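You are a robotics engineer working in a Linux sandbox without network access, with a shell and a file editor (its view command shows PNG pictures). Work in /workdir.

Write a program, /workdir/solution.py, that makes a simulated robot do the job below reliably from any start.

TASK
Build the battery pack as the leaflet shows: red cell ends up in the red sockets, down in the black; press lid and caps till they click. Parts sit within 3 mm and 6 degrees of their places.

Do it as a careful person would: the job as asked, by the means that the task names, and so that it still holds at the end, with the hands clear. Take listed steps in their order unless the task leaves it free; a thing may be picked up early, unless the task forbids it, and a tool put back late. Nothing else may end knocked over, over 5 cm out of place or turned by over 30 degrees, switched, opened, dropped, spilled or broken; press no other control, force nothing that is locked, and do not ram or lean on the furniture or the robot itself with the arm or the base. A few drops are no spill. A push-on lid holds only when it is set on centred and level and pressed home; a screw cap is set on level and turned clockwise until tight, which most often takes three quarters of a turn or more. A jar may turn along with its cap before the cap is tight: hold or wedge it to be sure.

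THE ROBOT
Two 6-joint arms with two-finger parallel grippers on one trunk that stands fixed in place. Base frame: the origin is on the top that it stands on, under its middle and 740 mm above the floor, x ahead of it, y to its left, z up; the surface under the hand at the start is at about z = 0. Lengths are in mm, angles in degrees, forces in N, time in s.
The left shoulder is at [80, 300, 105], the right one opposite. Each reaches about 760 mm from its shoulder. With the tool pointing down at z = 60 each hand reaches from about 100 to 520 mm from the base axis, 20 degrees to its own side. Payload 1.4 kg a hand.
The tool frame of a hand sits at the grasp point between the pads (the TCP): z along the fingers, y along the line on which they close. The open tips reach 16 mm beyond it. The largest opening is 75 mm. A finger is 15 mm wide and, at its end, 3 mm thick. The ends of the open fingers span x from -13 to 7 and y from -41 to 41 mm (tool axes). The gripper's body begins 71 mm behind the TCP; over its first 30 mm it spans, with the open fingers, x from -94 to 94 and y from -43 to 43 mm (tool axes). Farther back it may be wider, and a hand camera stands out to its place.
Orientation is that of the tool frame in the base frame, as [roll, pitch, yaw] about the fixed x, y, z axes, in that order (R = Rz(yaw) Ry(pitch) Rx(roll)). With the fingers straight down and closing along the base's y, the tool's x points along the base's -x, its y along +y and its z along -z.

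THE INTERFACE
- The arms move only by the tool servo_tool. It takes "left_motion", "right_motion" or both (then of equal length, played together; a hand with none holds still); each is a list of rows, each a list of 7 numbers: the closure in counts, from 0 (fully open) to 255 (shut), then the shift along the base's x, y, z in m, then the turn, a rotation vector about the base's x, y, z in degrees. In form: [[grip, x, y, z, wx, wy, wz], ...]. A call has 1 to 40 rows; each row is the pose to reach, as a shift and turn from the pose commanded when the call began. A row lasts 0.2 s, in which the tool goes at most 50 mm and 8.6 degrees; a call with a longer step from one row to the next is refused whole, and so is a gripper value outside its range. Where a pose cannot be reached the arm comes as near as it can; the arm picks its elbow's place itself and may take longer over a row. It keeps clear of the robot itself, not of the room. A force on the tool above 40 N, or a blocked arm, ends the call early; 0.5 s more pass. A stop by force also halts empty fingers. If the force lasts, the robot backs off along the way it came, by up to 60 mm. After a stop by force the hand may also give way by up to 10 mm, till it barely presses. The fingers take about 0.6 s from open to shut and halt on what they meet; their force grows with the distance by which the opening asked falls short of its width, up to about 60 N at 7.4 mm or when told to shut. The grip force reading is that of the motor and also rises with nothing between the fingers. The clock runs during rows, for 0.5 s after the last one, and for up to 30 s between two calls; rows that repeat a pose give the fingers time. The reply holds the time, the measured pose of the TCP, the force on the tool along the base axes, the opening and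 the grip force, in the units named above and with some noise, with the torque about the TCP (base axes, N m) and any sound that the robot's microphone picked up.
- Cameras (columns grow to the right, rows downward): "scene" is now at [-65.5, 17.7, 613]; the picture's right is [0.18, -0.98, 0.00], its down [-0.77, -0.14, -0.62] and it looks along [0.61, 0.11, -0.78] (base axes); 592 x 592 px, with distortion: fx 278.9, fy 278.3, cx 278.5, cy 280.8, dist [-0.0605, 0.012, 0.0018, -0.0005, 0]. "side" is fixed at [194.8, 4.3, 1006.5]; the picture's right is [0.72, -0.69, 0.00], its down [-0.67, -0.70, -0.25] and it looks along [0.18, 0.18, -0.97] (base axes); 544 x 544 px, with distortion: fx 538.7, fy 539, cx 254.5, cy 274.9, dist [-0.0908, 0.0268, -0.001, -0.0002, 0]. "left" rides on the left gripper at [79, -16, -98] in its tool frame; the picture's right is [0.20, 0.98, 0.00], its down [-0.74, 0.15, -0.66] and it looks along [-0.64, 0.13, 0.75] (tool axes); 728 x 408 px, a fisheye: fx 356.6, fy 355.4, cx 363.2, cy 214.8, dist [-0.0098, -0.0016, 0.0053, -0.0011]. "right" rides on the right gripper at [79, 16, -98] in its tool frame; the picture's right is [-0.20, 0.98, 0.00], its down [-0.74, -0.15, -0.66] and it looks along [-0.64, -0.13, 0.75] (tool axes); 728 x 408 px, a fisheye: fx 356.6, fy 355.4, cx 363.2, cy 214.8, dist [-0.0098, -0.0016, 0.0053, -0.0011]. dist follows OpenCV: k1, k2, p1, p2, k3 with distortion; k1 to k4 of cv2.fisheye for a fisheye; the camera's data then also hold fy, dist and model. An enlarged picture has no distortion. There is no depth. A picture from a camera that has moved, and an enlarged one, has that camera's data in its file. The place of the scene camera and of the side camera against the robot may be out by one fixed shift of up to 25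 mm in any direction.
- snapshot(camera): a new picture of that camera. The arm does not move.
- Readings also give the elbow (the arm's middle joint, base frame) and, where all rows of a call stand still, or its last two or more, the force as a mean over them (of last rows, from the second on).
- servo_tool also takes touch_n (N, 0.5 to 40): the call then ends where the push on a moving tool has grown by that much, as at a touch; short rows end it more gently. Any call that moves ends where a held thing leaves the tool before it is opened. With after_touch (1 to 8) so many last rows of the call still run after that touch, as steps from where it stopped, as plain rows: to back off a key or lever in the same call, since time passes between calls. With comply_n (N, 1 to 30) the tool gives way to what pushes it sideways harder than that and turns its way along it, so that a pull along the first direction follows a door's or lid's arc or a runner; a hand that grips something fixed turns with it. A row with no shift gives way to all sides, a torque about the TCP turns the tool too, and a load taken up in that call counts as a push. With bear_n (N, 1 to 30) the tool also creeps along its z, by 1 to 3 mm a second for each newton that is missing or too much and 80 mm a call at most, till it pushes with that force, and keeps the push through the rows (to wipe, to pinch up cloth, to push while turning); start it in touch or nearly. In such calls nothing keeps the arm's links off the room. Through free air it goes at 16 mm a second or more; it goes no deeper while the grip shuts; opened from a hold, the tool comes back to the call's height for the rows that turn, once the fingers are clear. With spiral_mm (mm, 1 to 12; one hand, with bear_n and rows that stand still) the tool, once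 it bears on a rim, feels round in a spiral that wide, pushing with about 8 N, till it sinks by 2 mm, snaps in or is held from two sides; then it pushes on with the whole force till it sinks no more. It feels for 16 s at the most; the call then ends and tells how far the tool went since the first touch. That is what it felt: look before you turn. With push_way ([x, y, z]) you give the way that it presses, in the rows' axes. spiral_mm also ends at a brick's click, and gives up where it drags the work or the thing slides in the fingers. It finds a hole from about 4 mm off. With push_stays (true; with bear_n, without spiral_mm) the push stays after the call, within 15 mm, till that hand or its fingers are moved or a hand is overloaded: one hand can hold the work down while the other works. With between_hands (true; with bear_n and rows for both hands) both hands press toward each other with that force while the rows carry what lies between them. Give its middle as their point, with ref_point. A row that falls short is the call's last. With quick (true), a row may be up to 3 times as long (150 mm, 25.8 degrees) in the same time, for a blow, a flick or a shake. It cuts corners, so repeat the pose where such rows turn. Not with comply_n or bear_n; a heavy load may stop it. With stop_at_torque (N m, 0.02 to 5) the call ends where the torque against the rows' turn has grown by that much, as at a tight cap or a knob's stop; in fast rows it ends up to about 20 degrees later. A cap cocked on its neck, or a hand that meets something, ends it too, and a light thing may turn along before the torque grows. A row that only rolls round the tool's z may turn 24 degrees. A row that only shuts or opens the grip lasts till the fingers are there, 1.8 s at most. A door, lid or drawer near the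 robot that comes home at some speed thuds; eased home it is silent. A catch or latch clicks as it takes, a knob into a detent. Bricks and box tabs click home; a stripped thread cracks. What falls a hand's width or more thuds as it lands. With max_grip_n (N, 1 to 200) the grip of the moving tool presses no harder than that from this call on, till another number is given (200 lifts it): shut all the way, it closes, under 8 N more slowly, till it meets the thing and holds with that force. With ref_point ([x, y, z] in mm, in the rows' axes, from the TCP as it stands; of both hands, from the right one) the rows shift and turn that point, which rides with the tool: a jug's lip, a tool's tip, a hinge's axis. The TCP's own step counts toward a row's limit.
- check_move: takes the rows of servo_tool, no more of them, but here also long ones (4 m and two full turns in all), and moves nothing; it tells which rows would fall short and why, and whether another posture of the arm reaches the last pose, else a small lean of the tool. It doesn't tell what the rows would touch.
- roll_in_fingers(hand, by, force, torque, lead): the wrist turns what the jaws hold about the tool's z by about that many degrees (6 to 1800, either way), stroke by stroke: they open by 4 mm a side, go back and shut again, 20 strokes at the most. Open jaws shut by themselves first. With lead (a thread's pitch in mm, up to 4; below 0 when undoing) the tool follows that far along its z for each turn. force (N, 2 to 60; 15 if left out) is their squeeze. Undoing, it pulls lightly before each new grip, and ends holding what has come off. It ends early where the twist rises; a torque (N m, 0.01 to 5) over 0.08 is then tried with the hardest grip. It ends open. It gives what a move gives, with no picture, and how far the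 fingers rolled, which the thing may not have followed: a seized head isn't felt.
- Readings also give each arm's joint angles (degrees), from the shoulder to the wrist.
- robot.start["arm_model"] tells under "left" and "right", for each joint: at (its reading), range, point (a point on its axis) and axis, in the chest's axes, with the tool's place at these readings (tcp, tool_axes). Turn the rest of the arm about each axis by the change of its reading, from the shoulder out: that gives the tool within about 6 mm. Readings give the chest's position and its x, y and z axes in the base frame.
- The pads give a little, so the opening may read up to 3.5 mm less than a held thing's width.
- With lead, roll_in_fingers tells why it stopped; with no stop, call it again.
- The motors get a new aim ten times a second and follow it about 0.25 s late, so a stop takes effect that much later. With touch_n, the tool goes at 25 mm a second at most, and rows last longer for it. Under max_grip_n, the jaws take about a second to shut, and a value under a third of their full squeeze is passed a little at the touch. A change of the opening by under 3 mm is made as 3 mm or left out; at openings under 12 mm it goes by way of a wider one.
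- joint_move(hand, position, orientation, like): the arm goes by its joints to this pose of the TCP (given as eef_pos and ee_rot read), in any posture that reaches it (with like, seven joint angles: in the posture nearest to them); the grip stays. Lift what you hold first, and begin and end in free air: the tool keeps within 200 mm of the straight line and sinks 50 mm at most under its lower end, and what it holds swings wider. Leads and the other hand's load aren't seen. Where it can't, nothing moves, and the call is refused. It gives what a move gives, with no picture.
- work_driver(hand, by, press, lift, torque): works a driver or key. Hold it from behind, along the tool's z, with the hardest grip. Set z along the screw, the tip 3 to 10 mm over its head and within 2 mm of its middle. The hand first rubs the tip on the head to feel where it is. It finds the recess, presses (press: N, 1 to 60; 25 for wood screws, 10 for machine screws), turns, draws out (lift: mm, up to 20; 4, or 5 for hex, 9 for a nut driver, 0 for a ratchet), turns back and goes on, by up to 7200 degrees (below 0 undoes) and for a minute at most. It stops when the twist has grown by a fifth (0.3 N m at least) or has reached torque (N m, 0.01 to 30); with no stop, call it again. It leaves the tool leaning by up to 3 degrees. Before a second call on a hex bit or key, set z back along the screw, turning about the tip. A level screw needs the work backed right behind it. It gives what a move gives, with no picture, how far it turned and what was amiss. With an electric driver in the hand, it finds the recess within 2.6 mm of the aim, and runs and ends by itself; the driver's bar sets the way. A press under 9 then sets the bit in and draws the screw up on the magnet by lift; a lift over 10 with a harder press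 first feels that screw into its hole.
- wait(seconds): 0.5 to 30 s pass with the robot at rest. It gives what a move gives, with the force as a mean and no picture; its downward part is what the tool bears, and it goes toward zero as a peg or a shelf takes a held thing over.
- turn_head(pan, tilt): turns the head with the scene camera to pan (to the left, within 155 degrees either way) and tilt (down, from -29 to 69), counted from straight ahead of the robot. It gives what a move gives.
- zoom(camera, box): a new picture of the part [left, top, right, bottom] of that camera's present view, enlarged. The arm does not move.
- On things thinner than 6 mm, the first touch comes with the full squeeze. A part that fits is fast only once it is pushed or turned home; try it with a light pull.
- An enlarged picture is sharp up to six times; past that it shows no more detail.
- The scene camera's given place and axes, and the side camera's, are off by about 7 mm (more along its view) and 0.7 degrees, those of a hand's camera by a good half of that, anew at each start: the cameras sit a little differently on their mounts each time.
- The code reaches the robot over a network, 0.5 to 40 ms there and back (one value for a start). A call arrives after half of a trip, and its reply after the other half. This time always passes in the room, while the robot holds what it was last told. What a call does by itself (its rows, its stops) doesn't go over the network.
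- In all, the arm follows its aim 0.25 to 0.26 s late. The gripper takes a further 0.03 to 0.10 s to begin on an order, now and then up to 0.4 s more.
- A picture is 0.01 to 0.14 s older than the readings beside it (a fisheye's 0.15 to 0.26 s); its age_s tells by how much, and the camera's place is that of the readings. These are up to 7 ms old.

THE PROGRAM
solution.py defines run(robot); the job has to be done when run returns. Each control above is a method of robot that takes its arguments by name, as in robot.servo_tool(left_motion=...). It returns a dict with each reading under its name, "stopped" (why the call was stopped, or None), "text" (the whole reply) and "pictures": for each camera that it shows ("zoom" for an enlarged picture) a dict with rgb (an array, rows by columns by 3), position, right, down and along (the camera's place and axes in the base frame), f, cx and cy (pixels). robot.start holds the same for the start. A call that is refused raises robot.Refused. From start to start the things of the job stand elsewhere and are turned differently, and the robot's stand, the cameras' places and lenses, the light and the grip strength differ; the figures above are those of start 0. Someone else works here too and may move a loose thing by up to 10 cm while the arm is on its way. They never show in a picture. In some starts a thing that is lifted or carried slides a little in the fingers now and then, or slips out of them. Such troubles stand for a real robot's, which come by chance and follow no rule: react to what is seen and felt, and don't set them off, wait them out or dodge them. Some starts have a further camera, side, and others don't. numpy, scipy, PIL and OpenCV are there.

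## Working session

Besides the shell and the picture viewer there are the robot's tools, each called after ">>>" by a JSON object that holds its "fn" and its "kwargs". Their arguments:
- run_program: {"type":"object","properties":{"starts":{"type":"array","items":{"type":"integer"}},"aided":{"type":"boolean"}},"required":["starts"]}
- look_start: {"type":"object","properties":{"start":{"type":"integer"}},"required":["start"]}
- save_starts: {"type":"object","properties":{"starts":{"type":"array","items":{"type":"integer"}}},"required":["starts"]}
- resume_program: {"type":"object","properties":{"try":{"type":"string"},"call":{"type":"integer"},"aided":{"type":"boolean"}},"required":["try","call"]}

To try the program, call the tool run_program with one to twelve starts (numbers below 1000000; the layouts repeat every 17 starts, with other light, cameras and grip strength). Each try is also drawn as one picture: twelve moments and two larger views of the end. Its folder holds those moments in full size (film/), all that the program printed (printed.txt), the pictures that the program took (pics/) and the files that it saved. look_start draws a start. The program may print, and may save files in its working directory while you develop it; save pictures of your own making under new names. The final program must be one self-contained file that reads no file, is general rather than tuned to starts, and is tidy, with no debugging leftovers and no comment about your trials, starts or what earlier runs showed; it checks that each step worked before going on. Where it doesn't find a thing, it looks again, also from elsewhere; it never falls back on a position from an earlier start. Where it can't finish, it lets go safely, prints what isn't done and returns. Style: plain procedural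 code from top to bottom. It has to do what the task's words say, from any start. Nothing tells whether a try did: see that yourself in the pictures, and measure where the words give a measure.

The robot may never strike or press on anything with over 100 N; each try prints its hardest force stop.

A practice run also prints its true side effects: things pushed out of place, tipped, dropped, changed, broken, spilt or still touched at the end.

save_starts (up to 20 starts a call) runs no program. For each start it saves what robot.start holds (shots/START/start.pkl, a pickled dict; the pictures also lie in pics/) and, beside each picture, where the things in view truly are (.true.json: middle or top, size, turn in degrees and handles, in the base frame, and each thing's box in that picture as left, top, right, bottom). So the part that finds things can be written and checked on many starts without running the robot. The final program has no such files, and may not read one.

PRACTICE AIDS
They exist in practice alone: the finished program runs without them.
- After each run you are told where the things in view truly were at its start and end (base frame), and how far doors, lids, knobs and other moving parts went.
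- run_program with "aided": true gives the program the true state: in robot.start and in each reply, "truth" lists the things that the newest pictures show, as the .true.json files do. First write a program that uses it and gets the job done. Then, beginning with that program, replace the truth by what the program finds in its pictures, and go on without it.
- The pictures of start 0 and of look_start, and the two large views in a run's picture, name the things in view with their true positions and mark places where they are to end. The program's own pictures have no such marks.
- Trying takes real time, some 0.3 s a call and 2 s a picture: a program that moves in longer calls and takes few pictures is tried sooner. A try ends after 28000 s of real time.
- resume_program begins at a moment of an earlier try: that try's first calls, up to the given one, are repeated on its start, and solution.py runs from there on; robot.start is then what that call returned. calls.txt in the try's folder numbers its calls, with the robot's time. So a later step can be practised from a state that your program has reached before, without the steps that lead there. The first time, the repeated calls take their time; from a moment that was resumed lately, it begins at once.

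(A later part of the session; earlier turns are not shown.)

```bash
cd /workdir/dev; cat p4_belief.py p5_look.py p6_find.py
```

```text
# ---------------------------------------------------------------- what is believed, and how well
# One Kalman filter holds the errors of both arms, of the cameras and of the things' poses. An arm's errors are
# a twist of its foot, and for each joint an offset, a sag under load and a backlash, and a rest that drifts.

NOW = {}
THINGS, ASIDE = [], []
ERROR = {}
ARMS = {}
BELIEF = dict(cov=np.zeros((0, 0)), rows={})
DRIFT = np.array([0.7, 0.7, 0.7, 0.13, 0.13, 0.13])
ARM_SPREAD = np.r_[3, 3, 3, 0.5, 0.5, 0.5, [2.5] * 6, 0, 0.15, 0.25, 0.6, 0.6, 0, 0.15, 0.03, 0.03, 0.05, 0.08, 0.08, DRIFT]


def variances(*spread):
    return np.diag(np.square(np.hstack(spread), dtype=float))


def enlist(name, cov):
    """Forgets how well the named errors were known, and starts them anew."""
    if name not in BELIEF["rows"]:
        n = len(BELIEF["cov"])
        BELIEF["rows"][name], BELIEF["cov"] = slice(n, n + len(cov)), np.pad(BELIEF["cov"], (0, len(cov)))
    k, P = BELIEF["rows"][name], BELIEF["cov"]
    P[k], P[:, k] = 0, 0
    P[k, k] = cov


def loosen(thing, cov):
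    k = BELIEF["rows"][thing["name"]]
    BELIEF["cov"][k, k] += cov


def begin(start):
    NOW.update(start, clicks=0)
    ERROR["scene"] = np.zeros(9)
    enlist("scene", variances([10] * 3, 5, 5, 8, [0.6] * 3))
    for hand in HANDS:
        tool = pose_of(hand, start)
        ERROR[hand], ERROR[hand + " camera"] = np.zeros(30), np.zeros(6)
        enlist(hand, variances(ARM_SPREAD))
        enlist(hand + " camera", variances([3.2] * 3, [0.35] * 3))
        ARMS[hand] = dict(read=tool, aim=tool, lash=np.zeros(6), grip=0.0, mount=inv(tool) @ camera_pose(start["pictures"][hand]))


def note_pose(hand, read):
    """Takes a new reading of the tool's pose. The farther the arm went, the less is known of its drift."""
    distance, degrees = gap(ARMS[hand]["read"], read)
    keep = np.exp(-distance / 300 - degrees / 60)
    k, P = np.arange(BELIEF["rows"][hand].stop - 6, BELIEF["rows"][hand].stop), BELIEF["cov"]
    P[k] *= keep
    P[:, k] *= keep
    P[k, k] += (1 - keep ** 2) * DRIFT ** 2
    ERROR[hand][24:] *= keep
    ARMS[hand]["read"] = read


def lever(F):
    """Turns a small twist about frame F into the same twist about the base frame."""
    R = F[:3, :3]
    return np.block([[R, np.radians(np.cross(F[:3, 3], R.T).T)], [np.zeros((3, 3)), R]])


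def joint_axes(hand, q):
    """Twist of each joint about the base frame, and the torque of the arm's weight on it."""
    F = links(hand, q)
    P, wrist = F[:, :3, 3], apply(F[3], -TCP_AT)
    axes = np.array([EZ, F[0, :3, 1], F[0, :3, 1], F[0, :3, 1], F[2, :3, 0], F[3, :3, 2]])
    points = np.array([FOOT[hand], P[0], P[1], P[2], wrist, wrist])
    weights = np.array([(P[0] + P[1]) / 2, (P[1] + P[2]) / 2, P[2], apply(F[3], [-44, 0, -130])])
    carried = np.array([0.012, 0.010, 0.004, 0.009]) * (np.arange(4) >= np.array([0, 0, 1, 3, 3, 3])[:, None])
    moment = carried @ weights - carried.sum(1)[:, None] * points
    return np.vstack([np.radians(np.cross(points, axes)).T, axes.T]), np.sum(np.cross(moment, -EZ) * axes, 1)


def true_links(hand, read=None):
    """Where the links truly are when the tool's pose reads so."""
    e, read = ERROR[hand], ARMS[hand]["read"] if read is None else read
    q = backward(hand, read)[0]
    F = links(hand, q + e[6:12] + e[12:18] * joint_axes(hand, q)[1] + e[18:24] * ARMS[hand]["lash"])
    F[3] = F[3] @ twist(e[24:])
    return shift(*FOOT[hand]) @ twist(e[:6]) @ shift(*-FOOT[hand]) @ F


def tool_of(hand):
    return true_links(hand)[3]


def reading_for(hand, T):
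    """What the tool's pose has to read for the tool to be truly at T."""
    read = T @ inv(tool_of(hand)) @ ARMS[hand]["read"]
    for _ in range(4):
        read = T @ inv(true_links(hand, read)[3]) @ read
    return read


def frame_of(carrier):
    if carrier is None:
        return np.eye(4)
    return tool_of(carrier) if carrier in HANDS else place_of(named(carrier))


def place_of(thing):
    return frame_of(thing["on"]) @ thing["T"]


def named(name):
    return next((thing for thing in THINGS if thing["name"] == name), None)


def eye_of(pic):
    if pic["camera"] in HANDS:
        hand = pic["camera"]
        return tool_of(hand) @ ARMS[hand]["mount"] @ twist(ERROR[hand + " camera"])
    return shift(*ERROR["scene"][:3]) @ camera_pose(pic) @ twist(ERROR["scene"][3:])


def slopes(name):
    """How the pose of a tool or a thing changes, as a twist about the base frame, with all the errors."""
    H = np.zeros((6, len(BELIEF["cov"])))
    if name in HANDS:
        J, torque = joint_axes(name, backward(name, ARMS[name]["read"])[0])
        H[:, BELIEF["rows"][name]] = np.hstack([lever(shift(*FOOT[name])), J, J * torque, J * ARMS[name]["lash"],
                                                lever(tool_of(name))])
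    elif name is not None:
        thing = named(name)
        H = slopes(thing["on"])
        H[:, BELIEF["rows"][name]] = lever(frame_of(thing["on"]) @ shift(*thing["T"][:3, 3]))
    return H


def eye_slopes(pic):
    camera = pic["camera"]
    H = slopes(camera if camera in HANDS else None)
    if camera in HANDS:
        H[:, BELIEF["rows"][camera + " camera"]] = lever(eye_of(pic))
    else:
        H[:, BELIEF["rows"]["scene"]] = np.hstack([np.eye(6, 3), lever(eye_of(pic))])
    return H


def nudged(T, e):
    return pose(twist(e)[:3, :3] @ T[:3, :3], T[:3, 3] + e[:3])


def correct(H, info, pull):
    """Takes in a measurement of H times the errors, given by its information matrix and vector."""
    P = BELIEF["cov"]
    gain = P @ H.T @ np.linalg.inv(np.eye(len(H)) + info @ H @ P @ H.T)
    step = gain @ pull
    P = P - gain @ info @ H @ P
    BELIEF["cov"] = (P + P.T) / 2
    for name in ERROR:
        ERROR[name] += step[BELIEF["rows"][name]]
    for thing in THINGS:
        e, axis = step[BELIEF["rows"][thing["name"]]], thing["T"][:3, 2] * (thing["kind"] in ROUND)
        thing["T"] = nudged(thing["T"], np.r_[e[:3], e[3:] - axis * (axis @ e[3:])])


def doubt(a, b, F):
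    """Covariance of the pose of a against b, as a twist about frame F."""
    H = inv(lever(F)) @ (slopes(a) - slopes(b))
    return H @ BELIEF["cov"] @ H.T


def hand_over(thing, carrier):
    """From now on the thing rides on a hand, on another thing or (None) on the bench."""
    T, before = place_of(thing), slopes(thing["name"])
    thing["on"], thing["T"] = carrier, inv(frame_of(carrier)) @ T
    A = np.eye(len(BELIEF["cov"]))
    A[BELIEF["rows"][thing["name"]]] = inv(lever(frame_of(carrier) @ shift(*thing["T"][:3, 3]))) @ (before - slopes(carrier))
    BELIEF["cov"] = A @ BELIEF["cov"] @ A.T


def add_thing(kind, T, cov):
    names = [kind] + ["%s %d" % (kind, n) for n in range(2, 40)]
    name = next(name for name in names if all(t["name"] != name for t in THINGS + ASIDE))
    thing = dict(name=name, kind=kind, T=T, on=None, seat=None, clicked=False, sense=0.0, failures=0)
    THINGS.append(thing)
    enlist(thing["name"], cov)
    return thing


# ---------------------------------------------------------------- looking at known things

CAPS = ("red_cap", "black_cap")
ROUND = ("cell",) + CAPS
FINGERS = {}


def fingers_of(hand):
    opening = round(2 * max(NOW[hand + "_grip_width"], 0)) / 2
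    if opening not in FINGERS:
        FINGERS[opening] = fingers_shape(opening)
    return FINGERS[opening]


def whole_scene():
    """The things in their order, then both hands' fingers, then the rest of the robot."""
    frames = {hand: true_links(hand) for hand in HANDS}
    carriers = {None: np.eye(4), **{hand: frames[hand][3] for hand in HANDS}}
    carriers.update({t["name"]: t["T"] for t in THINGS if t["on"] is None})
    return ([(SHAPES[t["kind"]], carriers[t["on"]] @ t["T"]) for t in THINGS]
            + [(fingers_of(hand), frames[hand][3]) for hand in HANDS]
            + [part for hand in HANDS for part in zip(LINKS[hand], frames[hand])] + [(STANDS, np.eye(4))])


def number_of(thing):
    return [t["name"] for t in THINGS].index(thing["name"])


def roughness(pic, C, F, radius):
    """Covariance of what a fit gets wrong however many edges it finds, about frame F."""
    sight = (F[:3, 3] - C[:3, 3]) @ F[:3, :3]
    blur = 0.1 + 0.25 * np.linalg.norm(sight) / pic["f"]
    R = variances([blur] * 3, [np.degrees(0.7 * blur / radius)] * 3)
    R[:3, :3] += np.outer(sight, sight) * (0.7 * blur / radius) ** 2
    return R


def examine(pic, thing):
    """Fits a thing, or the fingers of a hand, to a picture. Changes nothing that is believed."""
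    scene, C = whole_scene(), eye_of(pic)
    name = thing if thing in HANDS else thing["name"]
    number = len(THINGS) + HANDS.index(name) if name in HANDS else number_of(thing)
    form, T = scene[number]
    F = T if name in HANDS else T @ shift(*form["middle"])
    H = inv(lever(F)) @ (slopes(name) - eye_slopes(pic))
    free = np.diag([1, 1, 1, 1, 1, float(name in HANDS or thing["kind"] not in ROUND)])
    rough = roughness(pic, C, F, form["radius"])
    expected = free @ (H @ BELIEF["cov"] @ H.T + rough) @ free
    cov = 2 * expected
    J = pixel_slopes(pic, C, F, apply(T, form["points"][::7]))
    riders = [i for i, other in enumerate(THINGS) if other["on"] == name and name not in HANDS]
    seen = fit(pic, C, scene, [number] + riders, F, cov, search=np.einsum("nij,jk,nik->n", J, cov, J).mean() > 2.5 ** 2)
    if seen is None:
        return None
    info, pull = free @ seen["info"] @ free, free @ (seen["info"] @ seen["twist"] + seen["pull"])
    soften = np.linalg.inv(np.eye(6) + info @ rough)
    shrink = np.linalg.inv(np.eye(6) + info @ expected)
    v = seen["twist"]
    seen.update(H=H, F=F, T=seen["move"] @ T, info=soften @ info, pull=soften @ pull, surprise=v @ shrink @ info @ v,
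                spread=np.sqrt(np.trace(expected[:3, :3])))
    return seen


def absorb(seen):
    weight = min(1.0, 12 / max(seen["surprise"], 1e-6))
    correct(seen["H"], weight * seen["info"], weight * seen["pull"])


# ---------------------------------------------------------------- finding things anywhere in a picture

KIT = dict(leaflet=1, holder=1, rack=1, lid=1, stand=1, cell=8, bridge=4, board=1, red_cap=1, black_cap=1)
MAIN_PAINT = dict(leaflet="white", holder="grey", rack="wood", lid="orange", stand="wood", cell="teal",
                  bridge="yellow", board="green", red_cap="red", black_cap="black")
GRID = dict(leaflet=25, holder=10, rack=8, lid=7, stand=6, cell=3.5, bridge=4.5, board=5, red_cap=3.5, black_cap=3.5)
UP, OVER, SIDE, END = np.eye(4), turn(EX, 180), turn(EY, 90), turn(EX, 90)
LYING = dict(leaflet=[(UP, 360)], holder=[(UP, 360)], rack=[(UP, 180)], stand=[(UP, 180)], board=[(SIDE, 360), (OVER, 180)],
             lid=[(UP, 180), (OVER, 180), (END, 360)], cell=[(UP, 0), (OVER, 0), (SIDE, 360)],
             bridge=[(UP, 180), (OVER, 180), (SIDE, 360), (END, 360)],
             red_cap=[(SIDE, 360), (UP, 0), (OVER, 0)], black_cap=[(SIDE, 360), (UP, 0), (OVER, 0)])
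WALL_BEHIND = 225.0
BARE = np.zeros((130, 200), bool)
GHOSTS = []


def skin_of(form):
    """Points spread evenly over a shape, with their normals and paints."""
    found, up = [], shift(0, 0, 1e5)
    size = np.ptp(form["points"], axis=0)
    spacing = np.sqrt(2 * size @ np.roll(size, 1) / 500)
    for way in np.vstack([np.eye(3), -np.eye(3)]):
        u, v = np.roll(way, 1), np.roll(way, 2)
        a, b = np.mgrid[-form["radius"]:form["radius"]:spacing, -form["radius"]:form["radius"]:spacing].reshape(2, -1, 1)
        eye = apply(up, form["middle"] + 2e4 * way)
        d = unit(a * u + b * v - 2e4 * way)
        depth, paint, body, normal = cast([(form, up)], eye, d)
        found.append(np.c_[apply(inv(up), eye + d * depth[:, None]), normal, paint][(body == 0) & (normal @ way > 0.7)])
    found = np.random.default_rng(0).permutation(np.vstack(found))
    return dict(points=found[:, :3], normals=found[:, 3:6], paints=found[:, 6].astype(int), area=spacing ** 2)


SKINS = {kind: skin_of(form) for kind, form in SHAPES.items()}


def resting(kind, R):
    """The pose in which a thing, turned so, rests on the bench with its middle over the origin."""
    if kind in ("leaflet", "holder"):
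        return R
    middle = apply(R, SHAPES[kind]["middle"])
    return shift(-middle[0], -middle[1], -apply(R, SHAPES[kind]["points"])[:, 2].min()) @ R


def lacking(kind):
    return KIT[kind] - sum(thing["kind"] == kind for thing in THINGS + ASIDE)


def bench_cells(points):
    return tuple(np.clip((points[..., :2] + [250, 1000]) // 10, 0, np.array(BARE.shape) - 1).astype(int).T)


def within_work(points):
    """Within reach of an arm, and not behind the wall."""
    ok = np.hypot(points[..., 0] - 60, np.abs(points[..., 1]) - 300) < 880
    if named("leaflet"):
        ok &= apply(inv(place_of(named("leaflet"))), points)[..., 0] > -WALL_BEHIND
    return ok


def bench_room(points):
    """How far points lie inside the edge of the bench, as far as it has been seen."""
    cells = np.argwhere(BARE) * 10.0 + [-245, -995]
    if len(cells) < 500:
        return np.full(len(points), 1e3)
    sides = ConvexHull(cells).equations
    return -(points[:, :2] @ sides[:, :2].T + sides[:, 2]).max(1)


def votes_of(pic):
    """For a thinned picture: how far each pixel speaks for each paint (-1 to 1; 0 where it is hidden or explained)."""
    C, scene, step = eye_of(pic), whole_scene(), pic["step"]
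    colours = pic["colours"][::step, ::step]
    h, w = colours.shape[:2]
    px = np.mgrid[:h, :w][::-1].reshape(2, -1).T * step
    d = rays(pic, px) @ C[:3, :3].T
    ground = on_level(pic, C, px, 0)
    useful = in_picture(pic, px, 2) & (within_work(ground) | within_work(on_level(pic, C, px, min(260, C[2, 3] / 2))))
    body = np.full(h * w, len(scene))
    body[useful] = cast(scene, C[:3, 3], d[useful])[2]
    body = body.reshape(h, w)
    z = np.linalg.norm((colours[:, :, None] - COLOURS[:, :3]) / COLOURS[:, 3:], axis=-1)
    plain = z[..., [PAINT[p] for p in ("table", "grey", "black", "red", "teal", "yellow", "orange", "green", "wood")]]
    votes = np.clip(np.minimum(np.minimum(4 - z, z[..., :1] - z), plain.min(-1, keepdims=True) + 2 - z), -1, 1)
    votes = np.maximum(votes, np.where(z[..., :1] > 5, -0.4, -1))
    known = cv2.dilate((body >= len(THINGS)).astype(np.uint8), np.ones((5, 5), np.uint8)) > 0
    for number, thing in enumerate(THINGS):
        if np.any(body == number):
            own = np.unique(SKINS[thing["kind"]]["paints"])
            own = own[own != PAINT["any"]]
            near = cv2.dilate((body == number).astype(np.uint8), np.ones((5, 5), np.uint8)) > 0
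            known |= near & ((votes[..., own].max(-1) > -0.3) | (thing["kind"] == "leaflet"))
    votes[known] = 0
    votes[..., PAINT["any"]] = 0
    bare = ((body < 0) & (z[..., 0] < 2.5)).astype(np.uint8)
    return dict(votes=votes, known=known, ground=ground, px=px, bare=cv2.erode(bare, np.ones((3, 3), np.uint8)) > 0)


def note_bare(votes):
    """Adds to the map of the bare bench what a picture shows of it."""
    count, labels, sizes, _ = cv2.connectedComponentsWithStats(cv2.dilate(votes["bare"].astype(np.uint8), np.ones((3, 3), np.uint8)))
    large = np.isin(labels, 1 + np.flatnonzero(sizes[1:, 4] > 0.15 * sizes[1:, 4].max(initial=0)))
    ground = votes["ground"][(large & votes["bare"]).ravel()]
    BARE[bench_cells(ground[within_work(ground)])] = True


def rate(pic, votes, kind, T, most=150):
    """For many poses: the area that speaks for the thing, that as a share of the area in view, and the share in view."""
    skin, C = SKINS[kind], eye_of(pic)
    k = np.flatnonzero(skin["paints"] != PAINT["any"])
    area, k = skin["area"] * max(len(k) / most, 1), k[:most]
    M = (inv(C) @ T).astype(np.float32)
    P = skin["points"][k].astype(np.float32) @ M[:, :3, :3].transpose(0, 2, 1) + M[:, None, :3, 3]
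    weight = np.maximum(-np.einsum("tij,nj,ti->tn", M[:, :3, :3], skin["normals"][k], unit(M[:, :3, 3]), optimize=True), 0)
    h, w = votes["known"].shape
    u, v = np.moveaxis(np.clip(np.rint(project(pic, P) / pic["step"]), 0, [w - 1, h - 1]).astype(int), -1, 0)
    total, shown = np.sum(weight * votes["votes"][v, u, skin["paints"][k]], 1), np.sum(weight * ~votes["known"][v, u], 1)
    return total * area, total / np.maximum(shown, 1e-6), shown / np.maximum(weight.sum(1), 1e-6)


def flats(x, y, yaw):
    T = np.tile(np.eye(4), (len(x), 1, 1))
    T[:, :3, :3], T[:, 0, 3], T[:, 1, 3] = spin(2, yaw), x, y
    return T


def seeds_of(pic, votes, kind, height):
    """Places on a grid near which the picture shows the main paint of a thing, and nothing known."""
    shown = (votes["votes"][..., PAINT[MAIN_PAINT[kind]]] > 0.5).astype(np.uint8)
    shown = cv2.morphologyEx(shown, cv2.MORPH_OPEN, np.ones((2, 2), np.uint8))
    points = on_level(pic, eye_of(pic), votes["px"][shown.ravel() > 0], height) if shown.any() else np.zeros((0, 3))
    points = points[within_work(points) & (np.linalg.norm(points - eye_of(pic)[:3, 3], axis=1) < 4 * pic["f"])]
    points = points[(bench_room(points) > -10) | (kind == "leaflet")]
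    return np.unique(np.rint(points[:, :2] / GRID[kind]), axis=0) * GRID[kind]


def guesses(pic, votes, kind):
    """The poses, at rest on the bench or in the rack, that the colours speak for."""
    rng, found, form = np.random.default_rng(0), [], SHAPES[kind]
    for number, (R, period) in enumerate(LYING[kind]):
        rest = resting(kind, R)
        rest = shift(*-apply(rest, form["middle"])[:2], 0) @ rest
        seeds = seeds_of(pic, votes, kind, 25 if kind == "holder" else apply(rest, form["middle"])[2])
        seeds = seeds[rng.permutation(len(seeds))[:900]]
        if not len(seeds):
            continue
        pitch = np.clip(np.degrees(1.5 * GRID[kind] / form["radius"]), 8, 20)
        yaws = np.arange(0, max(period, 1), pitch)
        tried = np.c_[np.repeat(seeds, len(yaws), 0), np.tile(yaws, len(seeds))]
        score = np.concatenate([rate(pic, votes, kind, flats(*part.T) @ rest, 70)[0]
                                for part in np.array_split(tried, len(tried) // 4000 + 1)])
        for _ in range(2 + 2 * KIT[kind]):
            best = tried[score.argmax()]
            if score.max() <= 0:
                break
            score[(np.linalg.norm(tried[:, :2] - best[:2], axis=1) < 3 * GRID[kind]) & (np.abs(wrap(tried[:, 2] - best[2])) < 60)] = 0
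            for spread in (0.8, 0.4, 0.2):
                near = best + spread * rng.normal(size=(40, 3)) * [GRID[kind], GRID[kind], pitch * (period > 0)]
                best = near[np.argsort(-rate(pic, votes, kind, flats(*near.T) @ rest, 400)[0])[:4]].mean(0)
            found.append((flat(*best) @ rest, 1.0 if number == 0 else 0.7))
    below = np.array([np.r_[apply(T, form["middle"])[:2], 6] for T, _ in found]).reshape(-1, 1, 3)
    inside = distances(below, 0.0, packed(whole_scene()[:len(THINGS)] + [(STANDS, UP)])) < -2 if found else []
    found = [option for option, blocked in zip(found, inside) if not blocked]
    if kind == "cell" and named("rack"):
        found += [(place_of(named("rack")) @ shift(x, y, 37.5) @ R, 1.5) for x, y in RACK_HOLES for R in (UP, OVER)]
    return found


def rest_spread(kind, T):
    """How well the pose of a thing is known from its resting alone. Hard by another thing it may lean on that."""
    low = apply(T, SKINS[kind]["points"])
    leans = kind not in ("leaflet", "holder", "rack", "stand") and any(
        other["on"] is None and other["kind"] not in ("leaflet", "rack")
        and np.min(np.linalg.norm(low[:, None, :2] - apply(other["T"], SKINS[other["kind"]]["points"][:250])[:, :2], axis=-1)) < 3
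        for other in THINGS if np.linalg.norm(other["T"][:2, 3] - T[:2, 3]) < 200)
    height, tilt = (2.5, 5.0) if leans else (0.3, 1.0) if kind in ("board", "leaflet") or low[:, 2].min() > 3 else (0.2, 0.25)
    return variances(300, 300, height, tilt, tilt, 100)


def trial(pic, kind, T, slack=1.0):
    """Fits a thing that is only supposed to be at T. Gives its pose and how much of its outline was found."""
    scene, form, C = whole_scene() + [(SHAPES[kind], T)], SHAPES[kind], eye_of(pic)
    F = shift(*apply(T, form["middle"]))
    cov = np.minimum(rest_spread(kind, T), slack ** 2 * variances([0.6 * GRID[kind]] * 3, [np.degrees(0.8 * GRID[kind] / form["radius"])] * 3))
    H = inv(lever(F)) @ eye_slopes(pic)
    seen = fit(pic, C, scene, [len(scene) - 1], F, cov + H @ BELIEF["cov"] @ H.T * np.outer(*[[0, 0, 1, 1, 1, 0]] * 2))
    return (T, 0.0) if seen is None or seen["count"] < 10 else (seen["move"] @ T, seen["share"])


def find_in(pic, kinds, least=0.6):
    """Adds the lacking things of these kinds that the picture shows."""
    votes, added = None, []
    for kind in kinds:
        if lacking(kind) <= 0:
            continue
        votes = votes or votes_of(pic)
        options = guesses(pic, votes, kind)
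        while options and lacking(kind) > 0:
            votes = votes or votes_of(pic)
            poses = np.array([T for T, _ in options])
            area, share, shown = rate(pic, votes, kind, poses, 400)
            area *= np.array([weight for _, weight in options]) * (share > 0.2) * (shown > least)
            if area.max() <= 0:
                break
            middles = poses[:, :3, :3] @ SHAPES[kind]["middle"] + poses[:, :3, 3]
            sights = unit(middles - eye_of(pic)[:3, 3])
            apart = np.linalg.norm(np.cross(sights, middles[area.argmax()] - eye_of(pic)[:3, 3]), axis=1)
            rivals = [i for i in np.argsort(-area)[:12] if apart[i] < 2.5 * GRID[kind] and area[i] > 0.5 * area.max()][:4]
            fitted = [trial(pic, kind, poses[i]) for i in rivals]
            colour = rate(pic, votes, kind, np.array([T for T, _ in fitted]), 400)[1]
            merit = [edges + c + 0.5 * area[i] / area.max() for (_, edges), c, i in zip(fitted, colour, rivals)]
            best = int(np.argmax(merit))
            T, edges = fitted[best]
            trace("guess", kind, T[:3, 3], "area", area[rivals], "edges", np.array([e for _, e in fitted]), "colour", colour, "shown", shown[rivals])
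            ghost = any(k == kind and np.linalg.norm(p - T[:3, 3]) < 25 for k, p in GHOSTS)
            if edges > (0.8 if ghost else 0.5) and colour[best] > 0.15:
                added.append(adopt(pic, kind, T, poses[rivals[best]]))
                votes = None
            options = [option for i, option in enumerate(options) if i not in rivals and area[i] > 0]
    return added


def adopt(pic, kind, T, rest):
    """Takes a thing that was fitted at T, resting as in the pose rest, into what is believed."""
    cov = rest_spread(kind, rest)
    thing = add_thing(kind, T, variances([4] * 3, [6] * 3))
    seen = examine(pic, thing)
    enlist(thing["name"], variances([300] * 3, [100] * 3))
    if seen:
        correct(seen["H"], seen["info"], seen["pull"])
    up = thing["T"][:3, :3] @ rest[2, :3]
    off = np.r_[0, 0, rest[2, 3] - thing["T"][2, 3], np.degrees(np.cross(up, EZ))]
    info = inv(cov) * np.diag([0, 0, 1, 1, 1, 0])
    correct(np.eye(len(BELIEF["cov"]))[BELIEF["rows"][thing["name"]]], info, info @ off)
    while kind == "holder" and ASIDE:
        THINGS.append(ASIDE.pop())
    return thing
```

```bash
cd /workdir/dev; cat p7_room.py p8_plan.py
```

```text
# ---------------------------------------------------------------- keeping clear: balls on the arm against solids

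FAR = 60.0
WALL = shape([box("any", (-WALL_BEHIND - 200, -WALL_BEHIND), (-1200, 1200), (0, 1000)),
              box("any", (-WALL_BEHIND, 30), (-1200, 1200), (690, 1000))])


def balls_along(a, b, radius, count):
    return np.c_[np.linspace(a, b, count), np.full(count, float(radius))]


def finger_balls():
    """For the finger on the +y side, with its pad at y = 0. The farther from the tip, the more margin they have."""
    heights, heels, outers = np.array(FINGER)[::-1].T
    balls, z = [], 14.6
    while z > -66:
        heel, inner, outer = np.interp(z, heights, heels), 0.09 + 0.048 * (16 - z), np.interp(z, heights, outers)
        r = (outer - inner) / 2
        y, pitch = inner + r, max(1.7 * r, 3.6)
        balls.append(balls_along((heel + r, y, z), (6.5 - r, y, z), 1.1 * r + 0.02 * (16 - z), int((6.5 - heel - 2 * r) / pitch) + 2))
        z -= pitch
    return np.vstack(balls)


FINGER_BALLS = finger_balls()
ARM_BALLS = (balls_along((0, 0, 120), (0, 0, 264), 55, 4),
             np.vstack([balls_along((-10, 0, 10), (-55, 0, 45), 70, 2), balls_along((-60, 0, 100), (-60, 0, 245), 56, 4)]),
             np.vstack([balls_along((-62, 0, z), (5, 0, z), 48, 3) for z in (45, 80)]))


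def gripper_balls(hand, opening):
    y = 17 * SIGN[hand]
    return np.vstack([balls_along((x, -max(opening / 2 + 14, 33), -82), (x, max(opening / 2 + 14, 33), -82), 19, 5)
                      for x in (-83, -57, -31, -5)]
                     + [balls_along((x, -opening / 2 - 14, -61), (x, opening / 2 + 14, -61), 12, 5) for x in (-86, -68)]
                     + [balls_along((-44, 0, -112), (-44, 0, -140), 40, 2), balls_along((-84, -10, -112), (-84, 10, -112), 21, 2),
                        balls_along((5, 0, -124), (70, y, -116), 13, 5), [[87, y, -108, 20]]])


def hand_balls(hand, opening):
    finger = FINGER_BALLS + [0, opening / 2, 0, 0]
    return np.vstack([finger, finger * [1, -1, 1, 1], gripper_balls(hand, opening)])


def main_faces(s):
    """Fourteen faces that enclose a solid, each as unlike the earlier ones as can be."""
    if "main" not in s:
        flatness = np.sum(np.abs(s["points"] @ s["faces"][:, :3].T + s["faces"][:, 3]) < 1e-3, 0)
        size = np.array([np.ptp(s["points"][np.abs(s["points"] @ f[:3] + f[3]) < 1e-3], axis=0).sum() for f in s["faces"]])
        chosen = [int(np.argmax(size * flatness))]
        while len(chosen) < 14:
            unlike = np.clip(1 - (s["faces"][:, :3] @ s["faces"][chosen, :3].T).max(1), 0, 0.25)
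            chosen.append(int(np.argmax(unlike * size)))
        s["main"] = s["faces"][chosen]
    return s["main"]


def packed(scene):
    solids = [(s, T, inv(T)) for form, T in scene for s in form["solids"] if not s["mark"]]
    return dict(faces=np.array([main_faces(s) @ back for s, _, back in solids], np.float32),
                middles=np.array([apply(T, s["middle"]) for s, T, _ in solids], np.float32),
                radii=np.array([s["radius"] for s, _, _ in solids], np.float32))


def distances(points, radii, solids, far=FAR):
    """For each group of balls (first axis): the least distance to the solids, up to far."""
    flat_points = points.reshape(-1, 3).astype(np.float32)
    out = np.full(len(flat_points), far, np.float32)
    radii = np.broadcast_to(radii, points.shape[:-1]).ravel()
    if len(flat_points):
        low, high = flat_points.min(0), flat_points.max(0)
        reach = solids["radii"] + radii.max() + far
        near = np.linalg.norm(np.clip(solids["middles"], low, high) - solids["middles"], axis=1) < reach
        squares = np.einsum("ij,ij->i", flat_points, flat_points)
        for faces, middle, radius in zip(solids["faces"][near], solids["middles"][near], solids["radii"][near]):
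            k = np.flatnonzero(squares - flat_points @ (2 * middle) + middle @ middle < (radii + (radius + far)) ** 2)
            out[k] = np.minimum(out[k], (faces[:, :3] @ flat_points[k].T + faces[:, 3:]).max(0) - radii[k])
    return out.reshape(len(points), -1).min(1, initial=far)


def obstacles(hand, without=()):
    """All that a hand has to keep clear of while the other is parked, bar the bench top and its own arm."""
    other = HANDS[1 - HANDS.index(hand)]
    parked = frames_at(other, ARMS[other]["park"])
    parts = [part for part, t in zip(whole_scene(), THINGS) if t["on"] not in HANDS and t["name"] not in without]
    parts += list(zip(LINKS[other], parked)) + [(fingers_of(other), parked[3]), (STANDS, np.eye(4))]
    return packed(parts + ([(WALL, place_of(named("leaflet")))] if named("leaflet") else []))


OWN_LINKS = [packed([(form, np.eye(4))]) for form in LINKS["left"][:2]]


def carried(T, points):
    return points[:, :3].astype(np.float32) @ T[:, :3, :3].transpose(0, 2, 1).astype(np.float32) + T[:, None, :3, 3].astype(np.float32)


def rough_errors(hand):
    e = ERROR[hand]
    return (shift(*FOOT[hand]) @ twist(e[:6]) @ shift(*-FOOT[hand]),
            e[6:12] + e[12:18] * joint_axes(hand, backward(hand, ARMS[hand]["read"])[0])[1])


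def postures(hand, T):
    """Joint readings, near enough for planning, at which the tool is truly at T, and the room left in the joints."""
    foot, offsets = rough_errors(hand)
    return backward(hand, inv(foot) @ T, offsets)


def frames_at(hand, Q):
    foot, offsets = rough_errors(hand)
    return foot @ links(hand, Q + offsets)


def clearance(hand, Q, balls, solids, far=FAR):
    """For many postures: the least distance to anything, and the height of the hand's lowest point."""
    F = frames_at(hand, Q)
    points = np.concatenate([carried(F[:, i], b) for i, b in enumerate(ARM_BALLS + (balls,))], 1)
    radii = np.concatenate([b[:, 3] for b in ARM_BALLS + (balls,)]).astype(np.float32)
    height = (points[..., 2] - radii).min(1)
    clear = np.minimum(distances(points, radii, solids, far), height)
    bulky = balls[balls[:, 3] > 8]
    for i, link in enumerate(OWN_LINKS):
        own = distances(carried(inv(F[:, i]) @ F[:, 3], bulky), bulky[:, 3], link, 12.0) - 4
        clear = np.minimum(clear, np.where(own < 8, own, far))
    return clear, height


def held_by(hand):
    return next((thing for thing in THINGS if thing["on"] == hand), None)


def loaded_balls(hand, opening):
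    balls, thing = hand_balls(hand, opening), held_by(hand)
    if thing:
        points = np.vstack([SKINS[thing["kind"]]["points"][:70], SHAPES[thing["kind"]]["points"][::5]])
        balls = np.vstack([balls, np.c_[apply(thing["T"], points), np.ones(len(points))]])
    return balls


def resampled(way, count):
    lengths = np.r_[0, np.cumsum(np.abs(np.diff(way, axis=0) * [1, 1, 0.8, 0.5, 0.5, 0.3]).max(1) + 1e-6)]
    at = np.linspace(0, 1, count)
    at = 0.5 * at + 0.25 * (1 - np.cos(np.pi * at))
    return np.array([np.interp(at * lengths[-1], lengths, joint) for joint in way.T]).T, lengths[-1]


def route(hand, goal, opening):
    """Postures by way of which the arm gets to a posture: high over the work and well clear of all. None if there are none."""
    rng, here = np.random.default_rng(0), backward(hand, ARMS[hand]["read"])[0]
    balls, solids = loaded_balls(hand, opening), obstacles(hand)
    end_clear, end_height = clearance(hand, np.array([here, goal]), balls, solids)
    ends = frames_at(hand, np.array([here, goal]))[:, 3]
    low, high = LIMITS[hand][0] + 4, LIMITS[hand][1] - 4
    low[2] = 30

    def price(way):
        Q, length = resampled(way, int(np.clip(resampled(way, 2)[1] / 2.5, 8, 45)))
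        clear, height = clearance(hand, Q, balls, solids, 40.0)
        T = frames_at(hand, Q)[:, 3]
        away = np.array([np.linalg.norm(T[:, :2, 3] - E[:2, 3], axis=1) + angle(T[:, :3, 1], E[:3, 1]) for E in ends]).T
        must = np.minimum(12, (end_clear + 0.25 * away).min(1) - 1.5)
        near = np.maximum(np.minimum(40, (end_clear + 0.8 * away).min(1)) - clear, 0)
        low_down = np.maximum(np.minimum(110, (end_height + 1.2 * away).min(1)) - height, 0)
        faults = near.max() + near.mean() + 0.5 * low_down.max() + 1e3 * np.any(clear < must) + 20 * np.maximum(must - clear, 0).sum()
        return faults + 0.15 * length + 0.03 * np.maximum(height - 160, 0).max(), faults

    best = np.array([here, goal])
    cost, faults = price(best)
    for attempt in range(400):
        if faults < (6 if attempt < 25 else 20 if attempt < 70 else 1e3):
            break
        if attempt % 2 and len(best) > 2:
            vias = best[1:-1] + rng.normal(size=(len(best) - 2, 6)) * rng.uniform(2, 10)
        else:
            lift = rng.normal([0, -18, 0, 0, 0, 0], np.array([3, 9, 12, 10, 6, 3]) * (1 + attempt / 60))
            share = np.array([[rng.uniform(0, 0.25)], [rng.uniform(0.75, 1)]])
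            vias = here + share * (goal - here) + lift * rng.uniform(0.5, 1.2, (2, 1))
        way = np.vstack([here, np.clip(vias, low, high), goal])
        new_cost, new_faults = price(way)
        if new_cost < cost:
            best, cost, faults = way, new_cost, new_faults
    trace("route", hand, "attempts", attempt, "faults", round(float(faults)), "ends", end_clear)
    return best if faults < 1e3 else None


# ---------------------------------------------------------------- choosing grasps, and places to change the grasp
# A hold is: the closing axis, the width, places for the middle of the pads' ends, and a cost.

HOLDS = dict(
    cell=[(EY, 18, [(0, 0, z)], cost) for z, cost in ((23, 0), (-23, 0), (11, 0.2), (-11, 0.2), (0, 0.4))],
    red_cap=[(EY, 18, [(0, 0, 3)], 0), (EY, 18, [(0, 0, -1)], 0.3)],
    bridge=[(EX, 14, [(0, 0, 20.2), (0, 0, 22.7)], 0), (EY, 30, [(0, 0, 20.2), (0, 0, 22.7)], 0.4),
            (EX, 14, [(0, y, 22.7) for y in (-9, 9)], 1), (EX, 26, [(0, y, z) for y in (-22, 0, 22) for z in (4, 10.5)], 2),
            (EY, 62, [(x, 0, z) for x in (-6, 0, 6) for z in (2, 10.5)], 2.5), (EZ, 22, [(x, 0, 11) for x in (-2, 2)], 2.5)],
    lid=[(EY, 40, [(0, 0, 8), (0, 0, 10.5)], 0), (EY, 40, [(x, 0, z) for x in (-25, 25) for z in (8, 10.5)], 1.5)],
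    board=[(EY, 44, [(x, 0, z) for x in (-3.5, -1.5, 1.5, 3.5) for z in (38, 48)], 0.3), (EX, 14, [(0, 0, 47)], 0)])
HOLDS["black_cap"] = HOLDS["red_cap"]
PAD_END = 10.0
PICK_PLAY, DROP_PLAY = 10.0, 6.0


def grasps_of(kind):
    """Tool poses in the thing's frame, at which only the pads meet it."""
    found, own = [], packed([(SHAPES[kind], np.eye(4))])
    for axis, width, points, cost in HOLDS[kind]:
        first = EX if axis[2] else EZ
        for y in (axis, -axis) if axis[2] else (axis,):
            for lean in range(0, 360, 5 if kind in CAPS + ("board",) else 10):
                z = apply(turn(axis, lean), -first)
                for point in points:
                    found += [(pose(np.c_[np.cross(y, z), y, z], point - (PAD_END + back) * z), width, cost + 0.15 * abs(back))
                              for back in ((0, 2.5) if kind in ROUND else (0,))]
    T, width, cost = (np.array(v) for v in zip(*found))
    free = np.zeros(len(T), bool)
    for w in np.unique(width):
        balls = hand_balls("left", w + 2.5)
        free[width == w] = distances(carried(T[width == w], balls), balls[:, 3], own, 2.0) > 0.4
    return dict(T=T[free], width=width[free], cost=cost[free])


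GRASPS = {kind: grasps_of(kind) for kind in HOLDS}


def twins(kind, T):
    """The poses in which the thing looks and works the same."""
    if kind in ROUND and abs(T[2, 2]) > 0.8:
        return T @ np.array([turn(EZ, a) for a in range(0, 360, 15)])
    if kind in ROUND:
        y = unit(np.cross(EZ, T[:3, 2]))
        T = pose(np.c_[np.cross(y, T[:3, 2]), y, T[:3, 2]], T[:3, 3])
    return np.array([T, T @ turn(EZ, 180)])


def station(kind, T, lift, play, cost=0.0, **more):
    """A place where a thing may be taken up or set down, rising straight up by lift, the jaws that much wider than it."""
    return dict(poses=twins(kind, T), lift=lift, play=play, cost=cost, **more)


def ease(hand, T, lift, least=2.0):
    """What it costs the arm to work at each tool pose, the things left aside; endless where it can't."""
    cost = np.full(len(T), np.inf)
    corners = np.array([[6.5, 0, 16, -0.8], [-6.2, 0, 16, -0.8], [-86, 0, -61, 10.4], [87, 0, -108, 18.4]])
    k = np.flatnonzero((T[:, 2, 2] < -0.3) & (T[:, 2, :3] @ corners[:, :3].T + T[:, 2, 3:] > corners[:, 3] + 0.8 * least).all(1))
    room = postures(hand, T[k])[1]
    k, room = k[room > least], room[room > least]
    for step in (shift(0, 0, lift) @ T[k], T[k] @ shift(0, 0, -30)):
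        room = np.minimum(room, postures(hand, step)[1] + 1)
    tilt = np.degrees(np.arccos(-T[k, 2, 2].clip(-1, 1)))
    cost[k] = np.where(room > least, 12 / np.maximum(room, 1) + (tilt / 45) ** 2, np.inf)
    return cost


def tightness(hand, T, opening, lift, solids, least=0.7):
    """What it costs to work so near to other things; endless where the arm would touch them."""
    balls, clear, k = hand_balls(hand, opening), np.full(len(T), 10.0), np.arange(len(T))
    for step in (T, T @ shift(0, 0, -14), shift(0, 0, lift) @ T, T @ shift(0, 0, -30)):
        if len(k):
            near, height = clearance(hand, postures(hand, step[k])[0], balls, solids, 10.0)
            clear[k] = np.minimum(clear[k], np.where(near < height - 1e-3, near, 2.5 * height))
            k = k[clear[k] > least]
    return np.where(clear > least, 4 / np.maximum(clear, 0.7), np.inf)


def cheapest(moves):
    return min((move for move in moves if move and np.isfinite(move["cost"])), key=lambda move: move["cost"], default=None)


def cheapest_chain(costs, starts, goals):
    """Stations and grips (hand and grasp), in turn, on the cheapest way from one of the first to one of the next stations."""
    first, last, between = costs[:starts], costs[starts:starts + goals], costs[starts + goals:]
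    to_go, steps = last.min(0), []
    for _ in range(3 if len(between) else 0):
        onward = between + to_go
        via = between + onward.min(1, keepdims=True) + 5
        steps.append((np.where(via.min(0) < to_go, via.argmin(0), -1), onward.argmin(1)))
        to_go = np.minimum(to_go, via.min(0))
    begin_at, grip = np.unravel_index(np.argmin(first + to_go), first.shape)
    total, chain = first[begin_at, grip] + to_go[grip], [(begin_at, grip)]
    for stop, next_grip in steps[::-1]:
        if stop[grip] >= 0:
            chain += [(starts + goals + stop[grip], grip), (starts + goals + stop[grip], next_grip[stop[grip]])]
            grip = chain[-1][1]
    return total, chain + [(starts + last[:, grip].argmin(), grip)]


def plan(kind, starts, goals, between=()):
    """The first move on the cheapest way from a start to a goal: hand, grasp, both stations and the thing's poses there."""
    stations, grasps, thing = starts + goals + list(between), GRASPS[kind], starts[0]["thing"]
    if thing["on"] in HANDS:
        grasps = dict(T=np.vstack([grasps["T"], [inv(thing["T"])]]), width=np.r_[grasps["width"], thing["width"]], cost=np.r_[grasps["cost"], 0])
    n = len(grasps["T"])
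    eases = [np.hstack([ease(hand, (s["poses"][:, None] @ grasps["T"]).reshape(-1, 4, 4), s["lift"]).reshape(-1, n)
                        + grasps["cost"] / 2 + s["cost"] for hand in HANDS]) for s in stations]
    checked = np.zeros((len(stations), 2 * n), bool)
    if thing["on"] in HANDS:
        eases[0][:], checked[0] = np.where(np.arange(2 * n) == (1 + HANDS.index(thing["on"])) * n - 1, 0, np.inf), True
    costs = np.array([e.min(0) for e in eases])
    solids = {}
    for rounds in range(300):
        total, chain = cheapest_chain(costs, len(starts), len(goals))
        if not np.isfinite(total):
            return None
        doubtful = [(i, chain[j ^ 1][0], grip) for j, (i, grip) in enumerate(chain) if not checked[i, grip]]
        if not doubtful:
            (a, grip), (b, _) = chain[:2]
            trace("plan", kind, "rounds", rounds, "moves", len(chain) // 2, "cost", round(float(total), 1), [round(float(costs[c]), 1) for c in chain])
            return dict(hand=HANDS[grip // n], grasp=grasps["T"][grip % n], width=grasps["width"][grip % n], start=stations[a],
                        thing=stations[a]["thing"],
                        goal=stations[b], at=stations[a]["poses"][eases[a][:, grip].argmin()], cost=total,
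                        to=stations[b]["poses"][eases[b][:, grip].argmin()])
        for i, partner, grip in doubtful:
            hand, s = HANDS[grip // n], stations[i]
            alike = np.flatnonzero(~checked[i] & (np.arange(2 * n) // n == grip // n) & np.isfinite(costs[i] + costs[partner])
                                   & np.tile(grasps["width"] == grasps["width"][grip % n], 2))
            grips = np.union1d(alike[np.argsort((costs[i] + costs[partner])[alike])[:max(8, 60 // len(s["poses"]))]], [grip])
            twin, column = np.nonzero(np.isfinite(eases[i][:, grips]))
            column = grips[column]
            without = tuple(t["thing"]["name"] for t in (starts if len(starts) == 1 else [s]) if "thing" in t)
            if (hand, without) not in solids:
                solids[hand, without] = obstacles(hand, without)
            eases[i][twin, column] += tightness(hand, s["poses"][twin] @ grasps["T"][column % n],
                                                grasps["width"][grip % n] + s["play"], s["lift"], solids[hand, without])
            costs[i], checked[i, grips] = eases[i].min(0), True
    return None


def free_spots(thing, count=9):
    """Bare places on the bench, well away from other things and from each other, and handy for the arms."""
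    points = np.mgrid[90:600:15, -600:601:15].reshape(2, -1).T
    points = np.c_[points, np.full(len(points), 8.0)]
    size = SHAPES[thing["kind"]]["radius"]
    seen = cv2.blur(BARE.astype(np.float32), (7, 7))[bench_cells(points)]
    points = points[(seen > 0.6) & (bench_room(points) > size + 50) & within_work(points)]
    scene = [part for part, t in zip(whole_scene(), THINGS) if t is not thing and t["on"] not in HANDS]
    room = distances(points[:, None], 0.0, packed(scene + [(STANDS, np.eye(4)), (WALL, place_of(named("leaflet")))]), 200.0) - size
    reach = np.array([np.linalg.norm(points[:, :2] - FOOT[hand][:2], axis=1) for hand in HANDS])
    merit = np.minimum(room, 80) - 0.4 * np.abs(reach - 330).min(0) + 25 * (reach.max(0) < 520)
    merit[room < 18] = -np.inf
    spots = []
    while len(spots) < count and np.isfinite(merit.max(initial=-np.inf)):
        spots.append(points[merit.argmax(), :2])
        merit[np.linalg.norm(points[:, :2] - spots[-1], axis=1) < 70] = -np.inf
    return spots


def stopovers(thing):
    """Stations at which a thing may be set down for a new grasp."""
    kind, found = thing["kind"], []
    for x, y in free_spots(thing):
        for R, period in LYING[kind][:1 if kind in ("lid", "board") else 3]:
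            found += [station(kind, flat(x, y, yaw) @ resting(kind, R), 12, PICK_PLAY, 0.5 * (kind == "cell"), sink=0)
                      for yaw in range(0, max(period, 1), 20)]
    if kind == "board" and named("stand"):
        found.append(station(kind, place_of(named("stand")) @ shift(0, 0, STAND_FLOOR), 20 - STAND_FLOOR + 8, DROP_PLAY, 1.0,
                             sink=20 - STAND_FLOOR, base="stand"))
    return found


STAND_FLOOR = 6.0


def seats():
    """The job, step by step: the kind of thing, its pose on the holder and how deep it sinks onto or into its place."""
    steps = [[("cell", shift(x, ROW_Y, 39.5) @ OVER, 18.0) for x in COLUMNS],
             [("cell", shift(x, -ROW_Y, 39.5), 18.0) for x in COLUMNS],
             [("bridge", shift(x, 0, 63.0), 9.0) for x in COLUMNS],
             [("board", shift(SLOT_X, 0, 7.0), 18.0)],
             [("lid", shift(0, 0, 86.8), 7.5)],
             [("red_cap", shift(TERMINAL_X, -ROW_Y, DECK + 11.7), 9.0), ("black_cap", shift(TERMINAL_X, ROW_Y, DECK + 11.7), 9.0)]]
    return [[dict(kind=kind, T=T, sink=sink, name="%s at (%d, %d)" % (kind.replace("_", " "), T[0, 3], T[1, 3]))
             for kind, T, sink in step] for step in steps]


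SEATS = seats()


# ---------------------------------------------------------------- working with the fingertips

LEANS = np.array([turn(EZ, way) @ turn(EY, 180 - tilt) @ turn(EZ, roll) for tilt in (0, 10, 20, 30, 38, 45, 52, 60, 66)
                  for way in range(0, 360 if tilt else 1, 15) for roll in range(0, 360, 15)])


def top_of(thing):
    """The point of a thing that lies straight over its middle."""
    T, form = place_of(thing), SHAPES[thing["kind"]]
    above = apply(T, form["middle"] + [0, 0, 16 * (thing["kind"] == "board")]) + 100 * EZ
    return above - EZ * cast([(shape([s for s in form["solids"] if not s["mark"]]), T)], above, -EZ[None])[0][0]


def pointing_at(point):
    """Tool poses at which the lowest corner of the shut fingertips is at a point."""
    T = LEANS.copy()
    corner = np.c_[np.clip(-T[:, 2, :2] / 0.15, -1, 1) * [6.3, 3.1], np.full(len(T), 16.0)]
    T[:, :3, 3] = point - np.einsum("nij,nj->ni", T[:, :3, :3], corner)
    return T


def pinching(thing, opening):
    """Tool poses at which the pads, closing level from any side, have a thing between them."""
    T, form = LEANS[np.abs(LEANS[:, 2, 1]) < 0.01].copy(), SHAPES[thing["kind"]]
    T[:, :3, 3] = apply(place_of(thing), form["middle"]) + EZ - PAD_END * T[:, :3, 2]
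    balls = hand_balls("left", opening)
    return T[distances(carried(T, balls), balls[:, 3], packed([(form, place_of(thing))]), 10.0) > 4]


def handiest(hand, T, opening, solids, cost=0.0, most=50):
    """The easiest of many tool poses, with their costs; only those at which the arm touches nothing."""
    cost = cost + ease(hand, T, 8)
    k = np.argsort(cost)[:8 * most]
    k = k[np.isfinite(cost[k])]
    k = np.r_[k[:most // 2], k[most // 2::5]]
    cost = cost[k] + tightness(hand, T[k], opening, 8, solids)
    order = np.argsort(cost)[:min(most, np.isfinite(cost).sum())]
    return T[k[order]], cost[order]


def plan_press(thing):
    """The hand and the tool pose for pressing on a thing's top."""
    T, found = pointing_at(top_of(thing)), []
    for hand in HANDS:
        detour = np.abs(postures(hand, T)[0] - posture_of(hand)).max(1) / 100
        noise = thing["failures"] * np.random.default_rng(thing["failures"]).random(len(T))
        poses, costs = handiest(hand, T, 0.0, obstacles(hand, (thing["name"],)), detour + noise + (1 + T[:, 2, 2]) * 4)
        found += [(cost, hand, tool) for tool, cost in zip(poses, costs) if backward(hand, bearing(hand, tool, 45))[1] > 0][:1]
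    return min(found, key=lambda entry: entry[0])[1:] if found else None


def plan_shove(thing):
    """A way to slide a thing that can't be taken up to a better place: a round one pinched, a flat one under the fingertips."""
    opening = 46.0 if thing["kind"] in ROUND else 0.0
    tools = pinching(thing, opening) if opening else pointing_at(top_of(thing))
    points = apply(place_of(thing), SKINS[thing["kind"]]["points"][:120])
    others = packed([part for part, t in zip(whole_scene(), THINGS) if t is not thing] + [(STANDS, UP)])
    slides = np.array([apply(turn(EZ, way), length * EX) for way in range(0, 360, 15) for length in (35, 60, 90, 125, 160)])
    shares = np.array([0, 0.1, 0.25, 0.4, 0.55, 0.7, 0.85, 1])
    room = np.array([distances(points + share * slides[:, None], 0.0, others) for share in shares])
    free = np.all(room >= np.minimum(room[0] - 1.5 + 8 * shares[:, None], 7), 0)
    ends = points.mean(0) + slides
    free &= (bench_room(ends) > 70) & (cv2.blur(BARE.astype(np.float32), (5, 5))[bench_cells(ends)] > 0.3)
    reach = np.min([np.abs(np.linalg.norm(ends[:, :2] - FOOT[hand][:2], axis=1) - 360) for hand in HANDS], 0)
    price = (np.maximum(reach, 80) - 2 * np.minimum(room[-1], 45) + 0.1 * np.linalg.norm(slides, axis=1)) / 25
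    found = []
    for hand in HANDS:
        solids = obstacles(hand, (thing["name"],))
        T, costs = handiest(hand, tools, opening, solids, most=30)
        for i in [i for i in np.argsort(price) if free[i]][:25] if len(T) else ():
            total = costs + price[i] + 0.5 * ease(hand, shift(*slides[i]) @ T, 8)
            for share in (0.25, 0.5, 0.75, 1):
                k = np.flatnonzero(np.isfinite(total))
                total[k] += tightness(hand, shift(*share * slides[i]) @ T[k], opening, 8, solids) / 4
            found.append(dict(cost=total.min(), hand=hand, thing=thing, tool=T[total.argmin()], slide=slides[i], opening=opening))
    return cheapest(found)
```

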